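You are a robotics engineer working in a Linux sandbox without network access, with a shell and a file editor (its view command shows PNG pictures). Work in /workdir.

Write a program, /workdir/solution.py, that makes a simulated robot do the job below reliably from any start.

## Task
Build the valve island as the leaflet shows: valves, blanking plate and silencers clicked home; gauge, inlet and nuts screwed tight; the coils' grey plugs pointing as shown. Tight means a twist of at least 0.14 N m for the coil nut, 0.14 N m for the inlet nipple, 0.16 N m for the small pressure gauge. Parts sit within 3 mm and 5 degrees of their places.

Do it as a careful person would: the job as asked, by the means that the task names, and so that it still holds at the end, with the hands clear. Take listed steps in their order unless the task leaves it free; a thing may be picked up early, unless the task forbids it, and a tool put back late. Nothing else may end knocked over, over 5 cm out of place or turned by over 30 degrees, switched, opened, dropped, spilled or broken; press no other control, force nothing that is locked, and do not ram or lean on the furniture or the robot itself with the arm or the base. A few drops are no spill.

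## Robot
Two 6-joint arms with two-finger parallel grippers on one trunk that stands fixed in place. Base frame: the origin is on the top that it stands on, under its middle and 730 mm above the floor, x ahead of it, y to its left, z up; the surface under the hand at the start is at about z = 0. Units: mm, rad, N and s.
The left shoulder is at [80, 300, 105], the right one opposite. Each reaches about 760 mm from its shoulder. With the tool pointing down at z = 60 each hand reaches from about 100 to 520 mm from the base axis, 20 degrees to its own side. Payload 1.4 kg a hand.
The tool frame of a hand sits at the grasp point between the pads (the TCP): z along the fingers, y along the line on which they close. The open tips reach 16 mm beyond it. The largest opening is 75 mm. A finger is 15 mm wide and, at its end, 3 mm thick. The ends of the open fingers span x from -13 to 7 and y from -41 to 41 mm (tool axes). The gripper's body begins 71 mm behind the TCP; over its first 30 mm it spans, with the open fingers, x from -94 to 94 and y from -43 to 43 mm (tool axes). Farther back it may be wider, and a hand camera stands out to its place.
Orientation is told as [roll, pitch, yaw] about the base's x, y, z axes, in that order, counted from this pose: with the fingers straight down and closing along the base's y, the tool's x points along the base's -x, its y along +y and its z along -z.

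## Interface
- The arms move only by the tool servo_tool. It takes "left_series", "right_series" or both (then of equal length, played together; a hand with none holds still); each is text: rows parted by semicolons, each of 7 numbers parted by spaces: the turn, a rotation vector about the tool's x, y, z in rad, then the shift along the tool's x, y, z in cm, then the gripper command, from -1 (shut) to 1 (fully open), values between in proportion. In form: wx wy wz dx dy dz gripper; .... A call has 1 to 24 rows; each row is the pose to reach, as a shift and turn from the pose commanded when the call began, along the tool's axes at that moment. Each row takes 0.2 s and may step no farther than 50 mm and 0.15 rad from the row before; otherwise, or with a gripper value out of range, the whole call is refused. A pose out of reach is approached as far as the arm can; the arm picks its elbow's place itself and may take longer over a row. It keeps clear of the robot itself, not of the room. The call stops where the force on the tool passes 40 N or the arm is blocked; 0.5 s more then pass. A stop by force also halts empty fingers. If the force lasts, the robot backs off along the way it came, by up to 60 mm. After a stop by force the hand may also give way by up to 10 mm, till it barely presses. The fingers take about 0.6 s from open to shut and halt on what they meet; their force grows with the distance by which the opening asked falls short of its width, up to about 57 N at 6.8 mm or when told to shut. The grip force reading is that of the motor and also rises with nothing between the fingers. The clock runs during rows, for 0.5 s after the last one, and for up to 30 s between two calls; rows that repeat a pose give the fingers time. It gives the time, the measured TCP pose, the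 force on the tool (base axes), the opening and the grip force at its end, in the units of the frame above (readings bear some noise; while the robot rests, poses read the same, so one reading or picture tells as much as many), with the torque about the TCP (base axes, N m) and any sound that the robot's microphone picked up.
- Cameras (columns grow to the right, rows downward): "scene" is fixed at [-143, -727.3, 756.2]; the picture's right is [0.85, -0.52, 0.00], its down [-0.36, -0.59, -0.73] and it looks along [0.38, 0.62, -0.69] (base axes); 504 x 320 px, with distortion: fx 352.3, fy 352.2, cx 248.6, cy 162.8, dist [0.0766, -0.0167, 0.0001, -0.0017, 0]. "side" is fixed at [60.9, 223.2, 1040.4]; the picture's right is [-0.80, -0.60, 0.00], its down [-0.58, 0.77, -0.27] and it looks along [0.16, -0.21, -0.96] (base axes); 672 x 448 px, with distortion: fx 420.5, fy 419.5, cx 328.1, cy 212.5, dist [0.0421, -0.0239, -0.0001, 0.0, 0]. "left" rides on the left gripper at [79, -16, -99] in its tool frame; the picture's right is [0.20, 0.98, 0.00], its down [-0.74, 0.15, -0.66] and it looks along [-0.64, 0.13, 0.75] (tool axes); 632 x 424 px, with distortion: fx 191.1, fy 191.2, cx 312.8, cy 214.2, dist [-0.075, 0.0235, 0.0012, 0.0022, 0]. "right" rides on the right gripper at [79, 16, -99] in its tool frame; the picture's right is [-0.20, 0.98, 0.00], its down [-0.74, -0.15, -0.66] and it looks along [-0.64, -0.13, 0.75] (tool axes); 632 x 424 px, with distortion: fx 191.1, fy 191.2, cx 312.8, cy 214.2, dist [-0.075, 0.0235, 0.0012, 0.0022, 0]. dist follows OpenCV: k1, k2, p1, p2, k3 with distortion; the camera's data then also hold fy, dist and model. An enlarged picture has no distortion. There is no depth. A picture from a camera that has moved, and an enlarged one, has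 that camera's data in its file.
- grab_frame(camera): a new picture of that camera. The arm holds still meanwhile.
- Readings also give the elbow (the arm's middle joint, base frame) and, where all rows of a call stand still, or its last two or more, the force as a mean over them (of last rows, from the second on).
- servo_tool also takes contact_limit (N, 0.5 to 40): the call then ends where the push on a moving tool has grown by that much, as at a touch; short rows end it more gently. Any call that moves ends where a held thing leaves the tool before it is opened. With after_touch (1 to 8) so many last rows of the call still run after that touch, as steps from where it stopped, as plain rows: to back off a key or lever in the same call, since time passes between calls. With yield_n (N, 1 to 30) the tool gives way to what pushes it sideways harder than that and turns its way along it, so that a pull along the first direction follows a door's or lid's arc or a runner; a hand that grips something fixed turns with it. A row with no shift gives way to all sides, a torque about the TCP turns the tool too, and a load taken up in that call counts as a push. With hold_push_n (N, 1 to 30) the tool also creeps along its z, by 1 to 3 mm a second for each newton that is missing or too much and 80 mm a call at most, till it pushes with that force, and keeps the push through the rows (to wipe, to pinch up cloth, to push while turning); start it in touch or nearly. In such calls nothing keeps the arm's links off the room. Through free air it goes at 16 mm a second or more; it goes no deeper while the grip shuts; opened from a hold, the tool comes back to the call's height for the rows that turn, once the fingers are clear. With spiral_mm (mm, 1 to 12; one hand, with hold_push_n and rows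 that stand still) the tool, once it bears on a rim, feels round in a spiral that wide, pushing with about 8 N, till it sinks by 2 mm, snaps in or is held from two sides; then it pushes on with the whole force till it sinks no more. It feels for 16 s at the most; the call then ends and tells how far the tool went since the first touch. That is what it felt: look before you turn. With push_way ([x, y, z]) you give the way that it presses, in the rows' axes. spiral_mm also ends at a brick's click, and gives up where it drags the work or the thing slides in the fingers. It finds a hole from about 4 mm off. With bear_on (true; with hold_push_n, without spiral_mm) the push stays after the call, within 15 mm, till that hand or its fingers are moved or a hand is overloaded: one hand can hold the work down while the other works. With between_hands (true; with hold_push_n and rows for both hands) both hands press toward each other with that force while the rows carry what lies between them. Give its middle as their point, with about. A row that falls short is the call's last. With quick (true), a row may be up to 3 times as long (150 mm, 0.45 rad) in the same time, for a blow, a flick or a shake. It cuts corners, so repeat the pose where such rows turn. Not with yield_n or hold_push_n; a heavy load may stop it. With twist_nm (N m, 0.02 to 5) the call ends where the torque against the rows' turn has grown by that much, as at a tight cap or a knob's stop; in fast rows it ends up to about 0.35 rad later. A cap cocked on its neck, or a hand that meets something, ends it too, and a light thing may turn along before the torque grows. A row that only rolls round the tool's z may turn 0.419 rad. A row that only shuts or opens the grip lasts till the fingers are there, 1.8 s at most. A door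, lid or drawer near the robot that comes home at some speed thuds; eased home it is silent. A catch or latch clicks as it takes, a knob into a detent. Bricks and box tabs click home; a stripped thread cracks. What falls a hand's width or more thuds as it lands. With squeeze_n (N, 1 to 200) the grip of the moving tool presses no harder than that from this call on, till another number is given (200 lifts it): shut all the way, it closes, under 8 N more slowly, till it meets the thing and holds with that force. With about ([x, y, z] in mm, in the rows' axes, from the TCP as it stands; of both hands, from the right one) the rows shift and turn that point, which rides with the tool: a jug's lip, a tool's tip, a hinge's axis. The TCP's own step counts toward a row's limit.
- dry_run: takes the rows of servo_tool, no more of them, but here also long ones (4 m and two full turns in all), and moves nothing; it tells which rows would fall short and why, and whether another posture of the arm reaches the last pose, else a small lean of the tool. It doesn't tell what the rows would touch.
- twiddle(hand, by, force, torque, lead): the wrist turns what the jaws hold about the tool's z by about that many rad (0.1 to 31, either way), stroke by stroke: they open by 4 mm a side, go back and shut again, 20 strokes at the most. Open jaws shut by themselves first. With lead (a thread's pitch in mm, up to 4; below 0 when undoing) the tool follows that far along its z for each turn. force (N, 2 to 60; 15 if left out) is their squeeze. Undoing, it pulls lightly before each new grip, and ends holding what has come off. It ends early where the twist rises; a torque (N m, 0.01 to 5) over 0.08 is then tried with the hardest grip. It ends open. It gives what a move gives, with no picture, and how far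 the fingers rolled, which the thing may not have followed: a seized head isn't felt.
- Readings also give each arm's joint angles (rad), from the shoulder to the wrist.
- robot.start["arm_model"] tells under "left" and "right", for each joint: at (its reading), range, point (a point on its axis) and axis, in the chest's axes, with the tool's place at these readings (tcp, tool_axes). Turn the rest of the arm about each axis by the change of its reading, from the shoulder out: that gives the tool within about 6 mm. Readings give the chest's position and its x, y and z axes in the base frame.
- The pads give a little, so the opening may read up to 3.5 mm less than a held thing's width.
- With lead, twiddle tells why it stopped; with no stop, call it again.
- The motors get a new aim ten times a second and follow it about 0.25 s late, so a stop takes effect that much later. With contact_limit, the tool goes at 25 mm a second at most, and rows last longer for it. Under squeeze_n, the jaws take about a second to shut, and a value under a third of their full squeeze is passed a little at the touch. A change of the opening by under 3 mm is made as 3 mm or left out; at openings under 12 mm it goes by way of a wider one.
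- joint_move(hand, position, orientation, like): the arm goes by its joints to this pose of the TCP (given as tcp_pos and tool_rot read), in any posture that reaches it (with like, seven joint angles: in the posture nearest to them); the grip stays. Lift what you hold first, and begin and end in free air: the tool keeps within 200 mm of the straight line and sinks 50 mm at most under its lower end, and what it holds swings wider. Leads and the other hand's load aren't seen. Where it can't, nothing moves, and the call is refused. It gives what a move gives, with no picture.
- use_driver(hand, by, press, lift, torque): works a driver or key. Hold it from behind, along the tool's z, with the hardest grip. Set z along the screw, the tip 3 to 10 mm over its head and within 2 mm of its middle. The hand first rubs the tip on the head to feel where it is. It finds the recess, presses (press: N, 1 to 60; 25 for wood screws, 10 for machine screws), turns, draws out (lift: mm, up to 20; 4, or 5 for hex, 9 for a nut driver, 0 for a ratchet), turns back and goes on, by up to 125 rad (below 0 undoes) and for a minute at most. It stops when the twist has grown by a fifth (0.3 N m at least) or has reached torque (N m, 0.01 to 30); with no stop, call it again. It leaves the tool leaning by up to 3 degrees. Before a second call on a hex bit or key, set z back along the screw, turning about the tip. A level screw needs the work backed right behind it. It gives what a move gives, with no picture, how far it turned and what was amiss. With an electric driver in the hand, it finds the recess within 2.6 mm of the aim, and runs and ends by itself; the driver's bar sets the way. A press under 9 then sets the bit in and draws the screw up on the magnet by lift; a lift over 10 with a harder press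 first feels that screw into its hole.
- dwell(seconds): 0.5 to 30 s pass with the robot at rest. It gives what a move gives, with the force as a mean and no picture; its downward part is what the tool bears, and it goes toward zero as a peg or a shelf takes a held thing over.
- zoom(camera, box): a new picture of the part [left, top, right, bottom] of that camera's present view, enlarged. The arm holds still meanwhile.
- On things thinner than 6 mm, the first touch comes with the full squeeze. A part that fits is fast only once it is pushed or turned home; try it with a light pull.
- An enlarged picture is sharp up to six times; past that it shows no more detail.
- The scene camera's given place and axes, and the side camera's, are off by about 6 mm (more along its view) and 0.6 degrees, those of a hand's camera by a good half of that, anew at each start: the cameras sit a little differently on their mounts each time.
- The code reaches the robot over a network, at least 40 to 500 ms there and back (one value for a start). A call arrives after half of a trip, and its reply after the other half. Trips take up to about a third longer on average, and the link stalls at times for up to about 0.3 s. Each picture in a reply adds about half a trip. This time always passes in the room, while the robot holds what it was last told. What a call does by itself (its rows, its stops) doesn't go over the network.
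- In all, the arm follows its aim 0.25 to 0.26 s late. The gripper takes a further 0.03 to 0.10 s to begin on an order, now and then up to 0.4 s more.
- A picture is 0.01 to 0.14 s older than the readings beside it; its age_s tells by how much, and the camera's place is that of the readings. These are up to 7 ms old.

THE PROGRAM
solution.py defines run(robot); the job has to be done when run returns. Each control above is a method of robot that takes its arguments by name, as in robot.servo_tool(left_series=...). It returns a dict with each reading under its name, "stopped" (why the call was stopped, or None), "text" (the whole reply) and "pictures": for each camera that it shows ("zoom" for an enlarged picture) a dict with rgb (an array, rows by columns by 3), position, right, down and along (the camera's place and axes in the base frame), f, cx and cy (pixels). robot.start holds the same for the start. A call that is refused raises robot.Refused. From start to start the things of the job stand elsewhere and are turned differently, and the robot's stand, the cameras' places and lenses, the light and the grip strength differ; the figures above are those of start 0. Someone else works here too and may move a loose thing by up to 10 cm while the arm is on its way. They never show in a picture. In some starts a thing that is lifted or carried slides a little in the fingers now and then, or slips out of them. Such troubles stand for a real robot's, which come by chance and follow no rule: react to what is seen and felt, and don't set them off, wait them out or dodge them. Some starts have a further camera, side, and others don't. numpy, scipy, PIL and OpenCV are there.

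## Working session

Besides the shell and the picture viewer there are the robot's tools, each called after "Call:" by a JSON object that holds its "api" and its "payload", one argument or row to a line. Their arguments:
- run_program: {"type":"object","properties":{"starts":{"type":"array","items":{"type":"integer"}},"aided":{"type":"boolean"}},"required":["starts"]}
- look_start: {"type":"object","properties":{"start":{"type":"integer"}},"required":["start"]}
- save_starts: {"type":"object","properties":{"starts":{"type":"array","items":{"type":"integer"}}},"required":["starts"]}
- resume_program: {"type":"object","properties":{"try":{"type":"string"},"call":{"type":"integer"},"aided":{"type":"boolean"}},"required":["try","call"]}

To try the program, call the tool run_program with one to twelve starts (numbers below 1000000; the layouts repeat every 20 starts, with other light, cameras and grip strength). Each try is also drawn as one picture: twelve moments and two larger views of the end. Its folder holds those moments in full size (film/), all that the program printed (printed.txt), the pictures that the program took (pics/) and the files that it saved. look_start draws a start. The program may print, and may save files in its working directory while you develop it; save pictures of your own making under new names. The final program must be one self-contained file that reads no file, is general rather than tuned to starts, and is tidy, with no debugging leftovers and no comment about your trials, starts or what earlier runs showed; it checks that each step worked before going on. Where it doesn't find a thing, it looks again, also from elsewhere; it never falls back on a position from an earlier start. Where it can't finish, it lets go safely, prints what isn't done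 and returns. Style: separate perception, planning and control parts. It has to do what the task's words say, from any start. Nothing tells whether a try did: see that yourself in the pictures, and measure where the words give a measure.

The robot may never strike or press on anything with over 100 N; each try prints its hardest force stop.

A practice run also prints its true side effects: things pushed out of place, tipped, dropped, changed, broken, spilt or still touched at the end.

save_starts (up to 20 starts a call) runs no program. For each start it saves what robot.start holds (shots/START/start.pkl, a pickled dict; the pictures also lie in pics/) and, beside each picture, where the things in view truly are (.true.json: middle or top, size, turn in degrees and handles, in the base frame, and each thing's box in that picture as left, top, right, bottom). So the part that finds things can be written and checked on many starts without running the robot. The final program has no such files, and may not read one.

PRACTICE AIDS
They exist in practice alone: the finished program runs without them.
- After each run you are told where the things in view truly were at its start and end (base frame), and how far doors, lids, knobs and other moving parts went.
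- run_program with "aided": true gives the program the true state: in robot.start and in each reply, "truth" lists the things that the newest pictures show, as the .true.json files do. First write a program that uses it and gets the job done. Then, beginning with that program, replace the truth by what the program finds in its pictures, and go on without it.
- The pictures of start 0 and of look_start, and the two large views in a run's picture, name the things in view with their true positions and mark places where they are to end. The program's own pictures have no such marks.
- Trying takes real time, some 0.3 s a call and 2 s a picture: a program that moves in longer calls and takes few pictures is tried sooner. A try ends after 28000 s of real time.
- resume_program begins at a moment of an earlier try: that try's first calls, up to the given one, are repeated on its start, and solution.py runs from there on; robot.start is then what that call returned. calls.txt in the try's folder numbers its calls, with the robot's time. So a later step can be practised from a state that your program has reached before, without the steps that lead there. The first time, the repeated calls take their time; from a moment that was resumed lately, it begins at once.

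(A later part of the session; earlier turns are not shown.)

```bash
cd /workdir && cat src/60_arm.py src/62_cell.py src/65_handling.py
```

```text
# ======================================================================================
# Control: one arm
# ======================================================================================

OPEN = 75.0
STIFFNESS = np.array([80, 80, 80, 10, 10, 10]) * 1e3   # of each joint, N mm / rad
FRICTION = np.array([4, 10, 8, 6, 6, 7]) * 1e-3        # by which each joint trails its aim


def camera_pose(data):
    left, _, right = np.linalg.svd(np.array([data["right"], data["down"], data["along"]]).T)
    return pose(left @ right, data["position"])


class Setback(Exception):
    """A step went wrong; the job takes it up again from how things stand."""


class Stuck(Exception):
    """The job can't go on."""


class Lost(Setback):
    """A part, or the manifold, is not where it was thought to be."""

    def __init__(self, thing):
        super().__init__(f"the {thing.kind.name if thing.kind else 'manifold'} is not where it was")
        self.thing = thing


class Arm:
    """Joint values are as the motors read them; poses are true ones, as far as calibrated."""

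    def __init__(self, robot, hand):
        self.robot, self.hand = robot, hand
        self.side = 1 if hand == "left" else -1
        self.base = self.foot = np.array([60.0, 300.0 * self.side, 0.0])
        self.note(robot.start)
        self.start_rates = jacobian(self.base, self.joints)[:3]
        self.aim, self.opening = self.joints.copy(), OPEN
        self.lens = robot.start["pictures"][hand]
        self.given_mount = inverse(forward(self.base, self.joints)) @ camera_pose(self.lens)
        self.mount, self.errors = self.given_mount, np.zeros(6)
        self.gains = white_balance([self.lens["rgb"]])
        self.parking, self.heard = folded(0.2 * self.side), ""
        self.mishaps = []                 # postures in which the present step has gone wrong

    def note(self, reply):
        def reading(name):
            return np.array(reply[f"{self.hand}_{name}"], float)
        rotation = Rotation.from_euler("xyz", reading("tool_rot")).as_matrix()
        self.joints = backward(self.base, pose(rotation, reading("tcp_pos")) @ TOOL_DOWN)
        self.gap, self.force, self.moment = float(reading("finger_gap")), reading("contact_force"), reading("moment")
        self.reply = reply
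        return reply

    @property
    def tool(self):
        return self.tool_at(self.joints)

    def tool_at(self, joints):
        return forward(self.foot, joints + self.errors)

    def joints_for(self, tools):
        return backward(self.foot, tools) - self.errors

    def play(self, rows, **options):
        """Sends joint aims, one for each fifth of a second."""
        rows = np.clip(rows, JOINT_LOW, JOINT_HIGH)
        for first in range(0, len(rows), 24):
            part = rows[first:first + 24]
            steps = between(forward(self.foot, self.aim), forward(self.foot, part))
            grip = np.full(len(part), self.opening / OPEN * 2 - 1)
            text = "; ".join(" ".join(f"{number:.5f}" for number in row)
                             for row in np.c_[steps[:, 3:], steps[:, :3] / 10, grip])
            try:
                reply = self.note(self.robot.servo_tool(**{f"{self.hand}_series": text}, **options))
            except self.robot.Refused as refusal:
                raise Setback(f"a move was refused: {refusal}") from refusal
            self.heard += reply["text"]
            if "out of reach" in reply["text"]:
                reply["stopped"] = "out of reach"
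            if reply["stopped"]:
                self.take_up()
                break
            self.aim = part[-1].copy()
        return reply

    def anchor(self):
        """Tells the robot the aim as a whole; rows only tell its changes, and their errors add up."""
        tool = forward(self.base, self.aim) @ TOOL_DOWN
        with suppress(self.robot.Refused):
            self.note(self.robot.joint_move(
                hand=self.hand, position=tool[:3, 3].tolist(),
                orientation=Rotation.from_matrix(tool[:3, :3]).as_euler("xyz").tolist(),
                like=[float(angle) for angle in self.reply[f"{self.hand}_joint angles"]]))

    def take_up(self):
        """Makes the pose that the arm has reached its aim."""
        self.aim = self.joints.clip(JOINT_LOW, JOINT_HIGH)
        self.anchor()

    def follow(self, path, pace=35.0, hold=1, **options):
        """Goes along a dense path of joints at `pace` mm a row, easing in and out."""
        path = np.vstack([self.aim, path])
        if not np.isfinite(path).all():
            raise Setback("a pose is out of reach")
        tools = forward(self.foot, path)
        steps = between(tools[:-1], tools[1:])
        cost = np.maximum(norm(steps[:, :3]) / pace, norm(steps[:, 3:]) / min(0.135, pace / 120))
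        marks = np.r_[0, np.cumsum(cost + 1e-9)]
        count = int(np.ceil(marks[-1] + 1.5))
        speeds = np.minimum(1, np.minimum(np.arange(1, count + 1) / 2, np.arange(count, 0, -1) / 3))
        rows = np.array([np.interp(speeds.cumsum() / speeds.sum() * marks[-1], marks, column)
                         for column in path.T]).T
        return self.play(np.vstack([rows] + [rows[-1]] * hold), **options)

    def swing(self, joints, **options):
        return self.follow(np.linspace(self.aim, joints, 30), **options)

    def lead_for(self, joints, force=(0, 0, 0), torque=(0, 0, 0), point=None):
        """How far the aim has to lead these joints for a force at a point, and a torque (N mm)."""
        lever = np.zeros(3) if point is None else point - self.tool_at(joints)[:3, 3]
        load = np.r_[force, np.cross(lever, force) + torque]
        return jacobian(self.foot, joints + self.errors).T @ load / STIFFNESS

    def trace(self, tools, pace=12.0, lead=0.0, **options):
        """Goes through tool poses from where the arm is, with each joint led by its friction."""
        path = np.vstack([self.joints, self.joints_for(tools)])
        reached = np.isfinite(path).all(1)
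        if not reached[1:].any():
            raise Setback("a pose is out of reach")
        path, lead = path[reached], np.broadcast_to(lead, (len(tools), 6))[reached[1:]]
        recent = path[1:] - path[np.maximum(np.arange(1, len(path)) - 4, 0)]
        return self.follow(path[1:] + FRICTION * np.tanh(recent / 0.0015) + lead, pace, **options)

    def glide(self, tool, pace=12.0, **options):
        start = self.tool
        return self.trace(start @ as_pose(np.linspace(0, 1, 13)[1:, None] * between(start, tool)), pace, **options)

    def rise(self, height):
        return self.glide(moved(self.tool, height * Z))

    def relax(self):
        """Takes the aim back to where the arm is, so that it presses on nothing."""
        return self.swing(self.joints.copy(), pace=10.0)

    def set_opening(self, opening, **options):
        self.opening = float(np.clip(opening, 0, OPEN))
        return self.play([self.aim] * 2, **options)

    def shoot(self, point=None, span=60.0, box=None):
        """A picture of `span` mm to each side of a point, or of a box of the camera's view."""
        camera = self.tool @ self.mount
        width, height = self.lens["rgb"].shape[1::-1]
        if box is None:
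            local = carry(inverse(camera), point)
            slope = local[:2] / max(local[2], 20)
            bend = 1 + np.polyval([self.lens["dist"][1], self.lens["dist"][0], 0], min(slope @ slope, 2))
            middle = slope * bend * self.lens["f"] + [self.lens["cx"], self.lens["cy"]]
            half = np.clip(span * self.lens["f"] * norm(local) / max(local[2], 20) ** 2, 36, 200)
            half = np.array([1.5, 1]) * 2 * round(half / 2)
            middle = np.rint(middle).clip(half, [width, height] - half)
            box = (*(middle - half), *(middle + half))
        data = self.robot.zoom(camera=self.hand, box=[int(edge) for edge in box])["pictures"]["zoom"]
        picture = Picture(data, camera, self.gains)
        picture.arm, picture.joints, picture.data = self, self.joints.copy(), data
        picture.in_front = [(hand_in_view(round(self.gap, 1)), inverse(self.mount))]
        return picture
# ======================================================================================
# Control: both arms in the scene; looking round
# ======================================================================================

NEAR_BOX, WIDE_BOX = (130, 0, 490, 240), (66, 0, 566, 332)


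class Cell:
    def __init__(self, robot):
        self.arms = [Arm(robot, "left"), Arm(robot, "right")]
        self.scene = Scene(self.arms)

    def other(self, arm):
        return self.arms[arm is self.arms[0]]

    def relief(self, arm, without=(), added=()):
        idle = self.other(arm)
        parked = (PARKED_ARM, on_table(*idle.foot[:2], idle.parking[0]))
        return Relief([*self.scene.obstacles(without), *added, parked])

    def reliefs(self, without=(), added=()):
        return {arm: self.relief(arm, without, added) for arm in self.arms}

    def park(self, arm):
        if norm(arm.aim - arm.parking) > 0.05:
            self.travel(arm, arm.parking, self.relief(arm))

    def go(self, arm, joints, relief, load=None):
        self.park(self.other(arm))
        self.travel(arm, joints, relief, load)

    def travel(self, arm, joints, relief, load=None):
        path = None if joints is None else Route(arm, joints, relief, load).plan()
        if path is None:
            raise Setback("there is no free way")
        stopped = arm.follow(path, 35.0 if load is None else 20.0, hold=2)["stopped"]
        if stopped:
            raise Setback(f"the {arm.hand} arm was stopped: {stopped}")

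    def photograph(self, arm, postures, targets, span):
        """Yields a picture of each target, from its posture."""
        relief = self.relief(arm)
        for index in tour(np.reshape(postures, (-1, 6)), arm.aim):
            with suppress(Setback):
                self.go(arm, postures[index], relief)
                yield arm.shoot(targets[index], span)

    def first_look(self, arm, aside):
        """Finds the camera on the hand; then pictures of the middle of the table and of the room."""
        def lookout(heading, out, height, lean, box):
            place = on_table(*arm.foot[:2], -arm.side * heading) @ shift(out, 0, height)
            arm.swing(arm.joints_for(place @ turn(Y, -lean) @ TOOL_DOWN), hold=2)
            return arm.shoot(box=box)

        arm.swing(folded(-0.2 * arm.side), hold=2)
        fingers = []
        for opening in (20, OPEN):
            arm.set_opening(opening)
            fingers.insert(0, (arm.shoot(carry(arm.tool, [0, 0, -8]), 42), arm.gap))
        arm.mount = find_mount(fingers, arm.given_mount)
        pictures = [lookout(0.95 - aside, 215, 200, aside, NEAR_BOX), lookout(0.7, 250, 230, 0.35 + aside, WIDE_BOX),
                    lookout(aside, 230, 230, 0.2, WIDE_BOX)]
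        arm.swing(arm.parking)
        arm.gains = white_balance([arm.lens["rgb"], *(picture.rgb for picture in pictures)])
        for picture in pictures:
            picture.gains = arm.gains
        return pictures

    def find_room(self):
        """Finds the manifold and the furniture, roughly; returns the calibration begun with that."""
        scene = self.scene
        for arm in self.arms:
            arm.swing(arm.parking)
        for aside in (0.0, 0.15, -0.1):
            pictures = [self.first_look(arm, aside) for arm in self.arms]
            fits = [find_manifold(own[0]) for own in pictures]
            best = max(fits, key=lambda fit: fit.share)
            if best.share < 0.55:
                continue
            scene.manifold, calibration = Thing(MANIFOLD, levelled(best.place)), Calibration(self.arms)
            for own, fit in zip(pictures, fits):
                if fit is best or (fit.share > 0.65 and MANIFOLD.apart(fit.place, best.place) < 90):
                    calibration.add(own[0], scene.manifold, fit)
            calibration.solve()
            if self.find_furniture([picture for own in pictures for picture in own[1:]]):
                return calibration, [picture for own in pictures for picture in own[1:]]
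        raise Setback("the manifold and the boards are not in sight")

    def find_furniture(self, pictures):
        scene = self.scene
        for picture in pictures:
            picture.camera = picture.arm.tool_at(picture.joints) @ picture.arm.mount
        boards = [find_board(arm.side, [picture for picture in pictures if picture.arm is arm])
                  for arm in self.arms]
        if all(boards):
            scene.boards, scene.table = boards, find_table(boards, pictures)
            scene.leaflet = find_leaflet(pictures) or scene.leaflet
        return all(boards)

    def calibrate(self, arm, calibration):
        """Looks at the manifold from postures that differ as much as can be."""
        manifold, relief, postures, targets = self.scene.manifold, self.relief(arm), [], []
        for x, distance in grid_of([-60, 60], [200, 270]).reshape(-1, 2):
            target = carry(manifold.place, [x, 0, TOP])
            found, _ = viewpoints(arm, target, distance, relief, (0.2, 0.5, 0.8))
            postures, targets = [*postures, *found], targets + [target] * len(found)
        chosen = spread_out(np.array(postures) * [2, 2, 2, 1.5, 1.5, 1], 10)
        for picture in self.photograph(arm, np.array(postures)[chosen], np.array(targets)[chosen], 90):
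            fit = find_manifold(picture, manifold.place)
            if fit.share > 0.6:
                calibration.add(picture, manifold, fit)
                calibration.solve()

    def survey(self, arm, targets, views=2):
        """Wide pictures of places on the table, each from unlike sides."""
        relief, postures, aims = self.relief(arm), [], []
        for target in targets:
            found, sights = viewpoints(arm, target, 270, relief, (0.25, 0.5, 0.75))
            for bearing in RANDOM.random() * np.pi + circle_steps(views) if len(found) else ():
                wanted = unit(Z + 0.55 * turn(Z, bearing)[:3, 0])
                postures.append(found[(norm(sights - wanted) + 0.05 * np.abs(found[:, 5])).argmin()])
                aims.append(target)
        return list(self.photograph(arm, postures, aims, 125))

    def survey_all(self):
        x, y, _ = np.mean([board.place[:3, 3] for board in self.scene.boards], 0)
        return [picture for arm in self.arms for picture in self.survey(
            arm, grid_of(x + np.array([-85, 95]), y + arm.side * np.array([100, 240, 380, 500]), [10]).reshape(-1, 3))]

    def views_of(self, arm, point, distance, span, load=None):
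        """Yields pictures of a point: from near where the arm is, then from elsewhere."""
        relief = self.relief(arm)
        postures, _ = viewpoints(arm, point, distance, relief, load=load)
        for index in spread_out(postures, 3, norm(postures - arm.aim).argmin()) if len(postures) else ():
            self.go(arm, postures[index], relief, load)
            yield arm.shoot(point, span)

    def find_manifold_again(self, arm, load=None):
        scene = self.scene
        for picture in self.views_of(arm, scene.manifold.centre, 240, 140, load):
            for near in (scene.manifold.place, None):
                fit = find_manifold(picture, near, scene.island)
                if fit.share > 0.6:
                    return scene.move_manifold(levelled(fit.place))
        raise Setback("the manifold is not in sight")

    def search(self, spots=()):
        """Looks for missing parts round these spots, then everywhere."""
        for spot in spots:
            arm = min(self.arms, key=lambda arm: norm(arm.foot - spot))
            self.scene.update(self.survey(arm, [spot * [1, 1, 0] + 10 * Z], 5))
            if not self.scene.missing():
                return
        self.scene.update(self.survey_all())

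    def explore(self):
        """Calibrates both arms and finds everything on the table."""
        scene = self.scene
        calibration, wide = self.find_room()
        for arm in self.arms:
            self.calibrate(arm, calibration)
        self.find_furniture(wide)
        pictures = self.survey_all()
        for picture, board in product(pictures + wide, scene.boards):
            fit = fit_edges(board.shape, board.place, [picture], (5, 3, 1.5, 0.8), information(8, 0.03))
            if fit.length > 400 and fit.share > 0.55:
                calibration.add(picture, board, fit)
        calibration.solve()
        for picture in pictures:
            picture.camera = picture.arm.tool_at(picture.joints) @ picture.arm.mount
        scene.update(pictures)
        scene.unexplored = []
# ======================================================================================
# Control: sliding the manifold; picking parts up and setting them down
# ======================================================================================

SLIDING_FORCE, SLIDING_TORQUE, SLIDING_LIFT = 5.0, 350.0, 8.0


class Handler:
    def __init__(self, cell):
        self.cell, self.scene = cell, cell.scene

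    def slide_manifold(self, slide):
        arm, manifold, relief = slide.arm, self.scene.manifold, self.cell.relief(slide.arm)
        arm.set_opening(OPEN)
        self.cell.go(arm, hover_over(arm, manifold.place @ slide.grasp, relief, LIFT, 10), relief)
        fit = self.scene.fit_island(arm.shoot(manifold.centre, 80))
        if fit.share > 0.6 and MANIFOLD.apart(fit.place, manifold.place) < 10:
            tools = fit.place @ inverse(slide.path[0]) @ slide.path @ slide.grasp
            arm.glide(moved(tools[0], 0.8 * LIFT * Z))
            arm.glide(tools[0])
            arm.set_opening(0, squeeze_n=200)
            if arm.gap > 0.9 * MANIFOLD_WIDTH:
                self.drag(arm, tools)
            self.scene.move_manifold(levelled(arm.tool @ inverse(slide.grasp)))
            self.release(arm, OPEN)
        self.cell.find_manifold_again(arm)

    @staticmethod
    def drag(arm, tools):
        """Goes through the poses in a few stages, each led against the table's friction."""
        effort = 1.0
        for stage in np.array_split(tools[1:], 3) + [tools[-1:]]:
            way = stage[-1][:3, 3] - arm.tool[:3, 3]
            angle = yaw_of(stage[-1] @ inverse(arm.tool))
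            size = max(np.hypot(norm(way), 75 * angle), 3)
            lead = arm.lead_for(arm.joints_for(stage[-1]), effort * SLIDING_FORCE * way / size + SLIDING_LIFT * Z,
                                effort * SLIDING_TORQUE * 75 * angle / size * Z)
            if arm.trace(stage, 8.0, lead)["stopped"]:
                return
            short = (stage[-1][:3, 3] - arm.tool[:3, 3]) @ way + 75 ** 2 * angle * yaw_of(stage[-1] @ inverse(arm.tool))
            effort = np.clip(effort + short / size / 20, 0.3, 2.5)

    def hover(self, move, place, least=LIFT):
        """Goes to over the grasp of the part at that pose, with the part or to take it."""
        arm, relief = move.arm, self.cell.relief(move.arm)
        if move.part.state != "held":
            arm.set_opening(opening_for(move.width, move.play))
        self.cell.go(arm, hover_over(arm, place @ move.grasp, relief, least, 9, move.load), relief, move.load)
        arm.anchor()

    def look_closely(self, arm, part):
        """The part's pose as this hand sees it; a look-alike turn has to show from several sides."""
        span = 1.3 * part.shape.radius + 12
        picture = arm.shoot(part.centre, span)
        fit = self.scene.refit(part, [picture], 1.0 if part.confirmed else 0.02)
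        if not certain(fit):
            raise Lost(part)
        if part.shape.apart(part.place, fit.place) < 20:
            return fit.place
        self.scene.lay(part, fit.place)
        pictures = [picture, *self.cell.views_of(arm, part.centre, 170, span)]
        self.scene.lay(part, self.scene.refit(part, pictures, 0.0).place)
        part.confirmed = True
        raise Setback(f"the {part.kind.name} lies otherwise than thought")

    def approach(self, move):
        """Opens the hand over the part; returns the pose at which to take it."""
        arm, part, planned = move.arm, move.part, move.part.place
        self.hover(move, planned)
        seen = self.look_closely(arm, part)
        self.scene.lay(part, seen)
        apart, tool = part.shape.apart(planned, part.place), part.shape.nearest(part.place, planned) @ move.grasp
        if apart > 14 or apart > 6 and np.isinf(
                strain(arm, tool[None], np.array([move.width]), self.cell.relief(arm, [part]), play=move.play)[0]):
            raise Setback(f"the grasp doesn't suit the {part.kind.name} as it lies")
        return part.shape.nearest(levelled_part(part.kind, seen), planned)

    def close_on(self, move, place):
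        """Goes down along the pads and shuts the fingers on the part at that pose."""
        arm, tool = move.arm, place @ move.grasp
        arm.glide(moved(tool, min(LIFT, arm.tool[2, 3] - tool[2, 3] - 3) * way_out(tool)))
        stopped = arm.glide(tool)["stopped"]
        if stopped:
            arm.rise(LIFT)
            raise Setback(f"the {arm.hand} arm was stopped: {stopped}")
        arm.set_opening(0, squeeze_n=200)
        if not -4 < arm.gap - move.width < 3.5:
            self.release(arm, opening_for(max(move.width, arm.gap), move.play))
            raise Lost(move.part)
        move.part.state, move.part.confirmed = "held", False

    def pick(self, move):
        arm, move.origin = move.arm, self.approach(move)
        self.close_on(move, move.origin)
        lifted = moved(move.origin @ move.grasp, LIFT * Z)
        arm.glide(lifted)
        if not move.holds:
            raise Lost(move.part)
        if arm.tool[2, 3] < lifted[2, 3] - LIFT / 2:
            self.scene.lay(move.part, move.origin)
            self.release(arm, opening_for(move.width, move.play))
            raise Setback(f"the {move.part.kind.name} doesn't come up")

    def see_held(self, move, picture):
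        """Measures how the part sits in the hand."""
        arm, part = move.arm, move.part
        part.place = arm.tool @ inverse(move.grasp)
        if not move.holds:
            raise Lost(part)
        fit = fit_held(part, arm.tool, picture, self.scene.around(part.centre, 100))
        if fit.share > 0.45:
            part.place, move.grasp = fit.place, inverse(fit.place) @ arm.tool

    def set_down(self, move):
        arm, part = move.arm, move.part
        self.hover(move, move.goal, 15)
        centre = carry(arm.tool @ inverse(move.grasp), part.shape.centre)
        self.see_held(move, arm.shoot(centre, 1.3 * part.shape.radius + 5))
        tool = move.goal @ move.grasp
        arm.glide(moved(tool, 12 * Z))
        for depth in (4, 8, 12):
            arm.glide(moved(tool, -depth * Z), 5.0)
            if arm.tool[2, 3] > tool[2, 3] - depth + 1.5:
                break
        arm.glide(moved(tool, (arm.tool[2, 3] - tool[2, 3]) * Z), 5.0)
        self.scene.lay(part, move.rest)
        self.release(arm, opening_for(move.width, 2), opening_for(move.width, 2), opening_for(move.width, 5.5))

    @staticmethod
    def release(arm, *openings):
        """Opens, in steps where a part may have to settle between the fingers, and rises."""
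        arm.relax()
        for opening in openings:
            arm.set_opening(opening)
        arm.rise(LIFT)

    def let_go(self, arm):
        """Lowers whatever the hand holds until it bears on something, and opens."""
        while arm.gap > 4 and arm.tool[2, 3] > TIP + 10:
            goal = moved(arm.tool, -10 * Z)
            arm.glide(goal, 5.0)
            if arm.tool[2, 3] > goal[2, 3] + 4:
                break
        self.release(arm, opening_for(arm.gap, 5))

    def recover(self, move, setback):
        """Puts a held part back where it came from, and looks for what is not where it was."""
        arm, part = move.arm, move.part
        lost = setback.thing if isinstance(setback, Lost) else None
        if part.state == "held":
            part.place = arm.tool @ inverse(move.grasp)
            arm.relax()
            arm.rise(max(LIFT, move.seat.travel + 10 if move.seat else 0))
        if lost is self.scene.manifold:
            self.cell.find_manifold_again(arm, move.load)
        if part.state == "held" and move.holds:
            move.goal = move.rest = move.origin
            self.set_down(move)
        elif part.state == "held" or lost is part:
            self.scene.parts.remove(part)
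            arm.set_opening(OPEN)
            self.cell.search([part.centre])
```

```bash
cd /workdir && cat src/67_fitting.py src/68_screwing.py src/70_job.py
```

```text
# ======================================================================================
# Control: fitting a held part to its seat
# ======================================================================================

RUN_UP = 18.0                                            # the stroke begins this far over the mouth
RUN_IN = np.array([10, 10, 10, 12, 12, 12]) * 1e-3       # and this much farther back in each joint
MOUTH = 1.3                                              # a part this far below its first touch is in
NUT_DRAG = 0.02                                          # a coil is set this far ahead of its nut's drag


class Fitter:
    """Takes one held part home."""

    def __init__(self, handler, move, fast=False):
        self.handler, self.cell, self.scene = handler, handler.cell, handler.scene
        self.move, self.arm, self.part, self.seat = move, move.arm, move.part, move.seat
        self.way = turn(Z, NUT_DRAG * (self.part.kind is COIL_KIND)) @ inverse(self.frame) @ move.goal
        self.aside = np.zeros(2)          # by which the strokes aim off, to land right
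        self.fast = fast                  # it has snapped in, got tight, or gone down
        move.play = SEAT_PLAY

    @property
    def frame(self):
        return self.scene.manifold.place @ self.seat.centred

    @property
    def standing(self):
        """The part's pose in its seat's frame, with look-alike turns taken out."""
        return inverse(self.frame) @ self.arm.tool @ inverse(self.move.grasp) @ inverse(self.way)

    def tool_for(self, height, aside=(0, 0)):
        return self.frame @ shift(*aside, height) @ self.way @ self.move.grasp

    def sight(self):
        """Measures part and manifold in one picture; returns the part's shift from its seat."""
        picture = self.arm.shoot(carry(self.frame, [0, 0, 8 + self.standing[2, 3] / 2]), 50)
        self.handler.see_held(self.move, picture)
        self.sight_manifold(picture)
        return self.standing[:3, 3]

    def sight_manifold(self, picture):
        fit = self.scene.fit_island(picture)
        if fit.share < 0.5:
            raise Lost(self.scene.manifold)
        self.scene.move_manifold(fit.place)

    def stroke(self, aside):
        """Comes down onto the seat with every joint under way, so that the stroke repeats."""
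        arm, travel = self.arm, self.seat.travel
        heights = np.r_[np.linspace(travel + RUN_UP, travel + 1.5, 12), travel - np.arange(1, 9)]
        path = arm.joints_for(np.array([self.tool_for(height, aside) for height in heights]))
        reached = joint_margin(path) > 0
        if not reached[9:].all():
            raise Setback("the seat is out of reach")
        path[:9][~reached[:9]] = path[reached.argmax()]
        path += np.sign(path[0] - path[11]) * RUN_IN * np.clip(1 - np.arange(len(path)) / 11, 0, 1)[:, None]
        if self.standing[2, 3] < travel + 5:
            arm.rise(0.6 * RUN_UP)
        arm.glide(arm.tool_at(path[0]))
        arm.trace(arm.tool_at(path[1:]), 4.0)

    def feel_round(self):
        arm = self.arm
        arm.relax()
        arm.play([arm.aim] * 2, hold_push_n=6, spiral_mm=3, push_way=[float(part) for part in -arm.tool[2, :3]])
        arm.take_up()

    def enter(self):
        """Strokes, each corrected by where the last one landed, till the part is in the mouth."""
        def inside():
            depth = self.seat.travel - MOUTH - height
            return depth > 0 and norm(off) < 2 + depth

        self.sight()
        for strokes in range(8):
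            before = self.scene.manifold.place.copy()
            self.stroke(self.aside)
            if not self.move.holds:
                return
            *off, height = self.sight()
            if inside():
                return
            self.aside -= np.array(off) * min(0.9, (3 if strokes else 6) / norm(off))
            if norm(off) < 3 and strokes:
                self.feel_round()
                *off, height = self.sight()
                if inside():
                    return
            self.scene.move_manifold(before)
        raise Setback(f"the {self.part.kind.name} doesn't enter")

    def push(self, force):
        arm = self.arm
        goal = arm.joints_for(self.tool_for(self.standing[2, 3] - 1))
        lead = arm.lead_for(goal, -force * self.frame[:3, 2], point=carry(self.frame, [0, 0, 20]))
        arm.swing(goal + lead, pace=6.0, hold=2)

    def click_in(self):
        self.arm.heard = ""
        for force in (8, 15, 21, 26, 29, 31):
            self.push(force)
            if "click" in self.arm.heard or "snap" in self.arm.heard:
                return True
            self.sight()
        return False

    def slide_on(self):
        for _ in range(6):
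            self.arm.glide(self.tool_for(max(self.standing[2, 3] - 16, -3), self.aside), 5.0)
            if self.sight()[2] < 3.2:
                return True
        return False

    def make_fast(self):
        """Takes the part from the mouth of its seat home, and lets go."""
        part, width = self.part, self.move.width
        try:
            if self.move.holds and self.seat.way == "screw":
                width = max(width, self.seat.wrench[1])
                self.fast |= Screwer(self).screw_in()
            elif self.move.holds:
                self.fast |= self.click_in() if self.seat.way == "click" else self.slide_on()
        except Setback as setback:
            print(f"{part.kind.name}: {setback}")
        part.place, part.state, part.seat = self.frame @ self.way, "fitted", self.seat
        self.handler.release(self.arm, opening_for(width, SEAT_PLAY))

    def pictures(self):
        yield self.arm.shoot(self.part.centre, 50)
        yield from self.cell.views_of(self.arm, self.part.centre, 150, 50)

    def inspect(self):
        """How the part stands in its seat, as the first picture that shows it there tells."""
        for picture in self.pictures():
            try:
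                self.sight_manifold(picture)
            except Lost:
                self.cell.find_manifold_again(self.arm)
                continue
            fit = self.scene.fit_seated(self.part, picture)
            if fit.share > 0.55 and fit.share + fit.colour / 2 > 0.5:
                return inverse(self.frame) @ self.part.shape.nearest(fit.place, self.frame)
        raise Lost(self.part)

    def is_home(self, place):
        if self.seat.way == "slide":
            return place[2, 3] < 2.5 and abs(yaw_of(place)) < 0.055
        return self.fast and place[2, 3] < (5 if self.seat.way == "click" else 2.5)

    def fit(self):
        self.handler.hover(self.move, self.move.goal, self.seat.travel + 12)
        self.enter()
        self.make_fast()
        self.make_sure()

    def make_sure(self):
        """Takes hold of the part again while it isn't seen to be home; tells if that was needed."""
        for retakes in range(3):
            if self.is_home(self.inspect()):
                return retakes > 0
            self.handler.hover(self.move, self.frame @ self.way)
            place = self.inspect()
            if self.is_home(place):
                return retakes > 0
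            self.handler.close_on(self.move, self.frame @ place @ self.way)
            if not self.fast and place[2, 3] > self.seat.travel - MOUTH:
                self.enter()
            self.make_fast()
        if not (self.fast and self.inspect()[2, 3] < 4):
            raise Stuck(f"the {self.part.kind.name} doesn't go home")
        return True
# ======================================================================================
# Control: screwing a part in with the fingers
# ======================================================================================

ROLL, PITCH, SCREW_PLAY = 2.6, 1.0, 4.0
SNUG, PAD_FRICTION = 0.22, 0.4                           # N m at which a thread is down
TIGHTER = 2.4                                            # covers the joints' friction in the reading


class Screwer:
    """Turns the part that a fitter holds in the mouth of its seat."""

    def __init__(self, fitter):
        self.fitter, self.arm, self.move, self.seat = fitter, fitter.arm, fitter.move, fitter.seat
        self.heading = yaw_of(fitter.way @ self.move.grasp @ TOOL_DOWN)
        self.back, self.on = self.roll_range()

    def tool_for(self, height, roll):
        """The upright tool on the seat's axis, rolled on from how it brought the part."""
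        return self.fitter.frame @ on_table(0, 0, self.heading - roll, height) @ TOOL_DOWN

    def roll_range(self):
        """How far back and on the open hand can roll."""
        (height, width), rolls = self.seat.wrench, np.arange(-ROLL, ROLL + 0.01, 0.1)
        joints, middle = self.arm.joints_for(self.tool_for(height, rolls)), len(rolls) // 2
        fine = joint_margin(joints) > 0.04
        ends, rest = room_for(self.arm, joints[fine], opening_for(width, SCREW_PLAY),
                              self.fitter.cell.relief(self.arm, [self.move.part]))
        fine[fine] = (ends > 1) & (rest > 2.4)
        fine &= np.abs(joints[:, 5] - joints[middle, 5] - rolls) < 2
        return -0.1 * fine[:middle][::-1].cumprod().sum(), 0.1 * fine[middle + 1:].cumprod().sum()

    def grip(self, width, torque):
        """Shuts the fingers so that they slip at about this torque."""
        self.arm.set_opening(0, squeeze_n=float(1000 * torque / (PAD_FRICTION * width)))
        if not self.move.holds:
            raise Lost(self.move.part)

    def regrip(self, height, width, torque, stroke):
        """Opens, rolls back and grips; returns the tool's pose, and the stroke that there is room for."""
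        arm, share = self.arm, np.linspace(0, 1, 30)[1:]
        arm.relax()
        arm.set_opening(opening_for(width, SCREW_PLAY))
        now = yaw_of(inverse(self.tool_for(height, 0)) @ arm.tool)
        start = min(max(self.back, self.on - stroke), now)
        arm.trace(self.tool_for(height + 5 * np.sin(np.pi * share) ** 0.5, now + (start - now) * share), 20.0)
        self.grip(width, torque)
        with suppress(Lost):
            self.fitter.sight_manifold(arm.shoot(self.fitter.frame[:3, 3], 60))
        return self.tool_for(height, start), min(self.on - start, stroke)

    def twist(self, tool, angle, press=0.0):
        """Turns about the seat's axis; returns the tool's new pose."""
        arm, frame = self.arm, self.fitter.frame
        tools = frame @ turn(Z, -np.linspace(0, angle, 30)[1:]) @ inverse(frame) @ tool
        leads = [arm.lead_for(joints, -press * Z) for joints in arm.joints_for(tools)]
        arm.trace(tools, 20.0, np.array(leads), hold=2)
        return tools[-1]

    def run_down(self):
        """Long strokes with a grip that slips once the part is down."""
        height, width, turned = self.fitter.standing[2, 3], self.move.width, 0.0
        lowest = max((self.fitter.way @ self.move.grasp)[2, 3], self.seat.wrench[0])
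        tool, stroke = self.fitter.tool_for(height), self.on
        self.grip(width, SNUG)
        for _ in range(60):
            if stroke > 0.15:
                self.twist(tool, stroke, 2.0 * (turned < 2 * np.pi))
                turned += stroke
            left = height - PITCH * turned / (2 * np.pi)
            if self.arm.moment[2] > 0.6 * SNUG or left < -2:
                break
            tool, stroke = self.regrip(lowest + max(left, 0), width, SNUG, ROLL)

    def tighten(self):
        """Short turns with an ever firmer grip, till the twist is well over what counts as tight."""
        wanted, most = TIGHTER * self.seat.torque, 0.0
        for firmness in np.minimum(0.9 + 0.3 * np.arange(8), 2):
            tool, stroke = self.regrip(*self.seat.wrench, firmness * wanted, 1.2)
            for _ in range(round(stroke / 0.1)):
                tool = self.twist(tool, 0.1)
                most = max(most, self.arm.moment[2])
                if most > wanted:
                    return True
        return most > 0.7 * wanted

    def screw_in(self):
        """Tells whether the part got tight."""
        self.run_down()
        return self.tighten()
# ======================================================================================
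# The job
# ======================================================================================

class Job:
    def __init__(self, cell):
        self.cell, self.scene, self.handler = cell, cell.scene, Handler(cell)

    def perform(self, move):
        """Carries one move out; after a setback, brings what is known up to date. Tells if it went well."""
        try:
            self.handler.pick(move)
            if move.seat:
                Fitter(self.handler, move).fit()
            else:
                self.handler.set_down(move)
            return True
        except Setback as setback:
            self.recover(move, setback)
            return False
        finally:
            self.scene.move_manifold(levelled(self.scene.manifold.place))

    def recover(self, move, setback):
        move.arm.mishaps.append(move.arm.joints)
        for _ in range(4):
            print(f"{move.part.kind.name}: {setback}")
            try:
                return self.handler.recover(move, setback)
            except Setback as further:
                setback = further
        if move.part.state == "held":
            raise Stuck(f"the {move.part.kind.name} can't be put back")

    def berth_manifold(self):
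        """Slides the manifold to where both arms work well on it, and clears its way for that."""
        unmovable, slides = set(), 0
        for tries in range(12):
            slide = slides < 3 and plan_slide(self.scene, self.cell.reliefs, unmovable)
            if not slide:
                return
            if slide.blockers:
                move = plan_removal(self.scene, slide.blockers[0], self.cell.reliefs, tries / 4, slide.swept)
                if move:
                    self.perform(move)
                else:
                    unmovable.add(slide.blockers[0])
            else:
                slides += 1
                with suppress(Setback):
                    self.handler.slide_manifold(slide)

    def fill(self, seat):
        """Moves a part until it is home in the seat."""
        scene, setbacks = self.scene, 0
        for arm in self.cell.arms:
            arm.mishaps = []
        for _ in range(24):
            if not scene.loose(seat.kind):
                self.cell.search()
            terms = scene, seat, self.cell.reliefs, 0.1 + setbacks
            move = plan_toward(*terms)
            if not move:
                setbacks += 2
                self.cell.search([part.centre for part in scene.loose(seat.kind)])
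                self.berth_manifold()
                move = plan_toward(*terms) or plan_room(*terms) or plan_rescue(*terms)
            setbacks += not (move and self.perform(move))
            if seat not in scene.empty_seats():
                return
            if setbacks > 16:
                break
        raise Stuck(f"the {seat.kind.name} can't be fitted")

    def check_over(self, seat, fast):
        """Looks at a seat's part and takes it home again if need be; tells if it was left alone."""
        for tries in range(4):
            part = self.scene.occupant(seat)
            if not part:
                return True
            move = plan_hold(self.scene, part, self.cell.reliefs, tries)
            if not move:
                break
            try:
                fitter = Fitter(self.handler, move, fast)
                self.handler.hover(move, move.goal)
                return not fitter.make_sure() and not tries
            except Setback as setback:
                self.recover(move, setback)
        raise Stuck(f"the {seat.kind.name} can't be checked")

    def straighten_coils(self):
        """Turns back each coil that its nut has dragged round, and tightens that nut again."""
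        for coil, nut in zip(seats_of(COIL_KIND), seats_of(NUT_KIND)):
            for _ in range(2):
                if self.check_over(coil, fast=True):
                    break
                self.check_over(nut, fast=False)

    def build(self):
        self.cell.explore()
        for _ in range(2):
            if self.scene.missing():
                self.cell.search()
        self.berth_manifold()
        for _ in range(2):
            for seat in self.scene.empty_seats():
                self.fill(seat)
            self.straighten_coils()
            if not self.scene.empty_seats():
                return
        raise Stuck("parts don't stay in their seats")

    def stand_clear(self):
        for arm in self.cell.arms:
            if arm.opening == 0:
                with suppress(Setback):
                    self.handler.let_go(arm)
        for _, arm in product(range(3), self.cell.arms):
            with suppress(Setback):
                self.cell.park(arm)


def run(robot):
    job = Job(Cell(robot))
    try:
        job.build()
        print("The valve island is built.")
    except Exception as trouble:
        left = ", ".join(seat.kind.name for seat in job.scene.empty_seats())
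        print(f"Not done: {trouble}. Still to be fitted: {left or 'nothing else'}.")
    finally:
        job.stand_clear()
```

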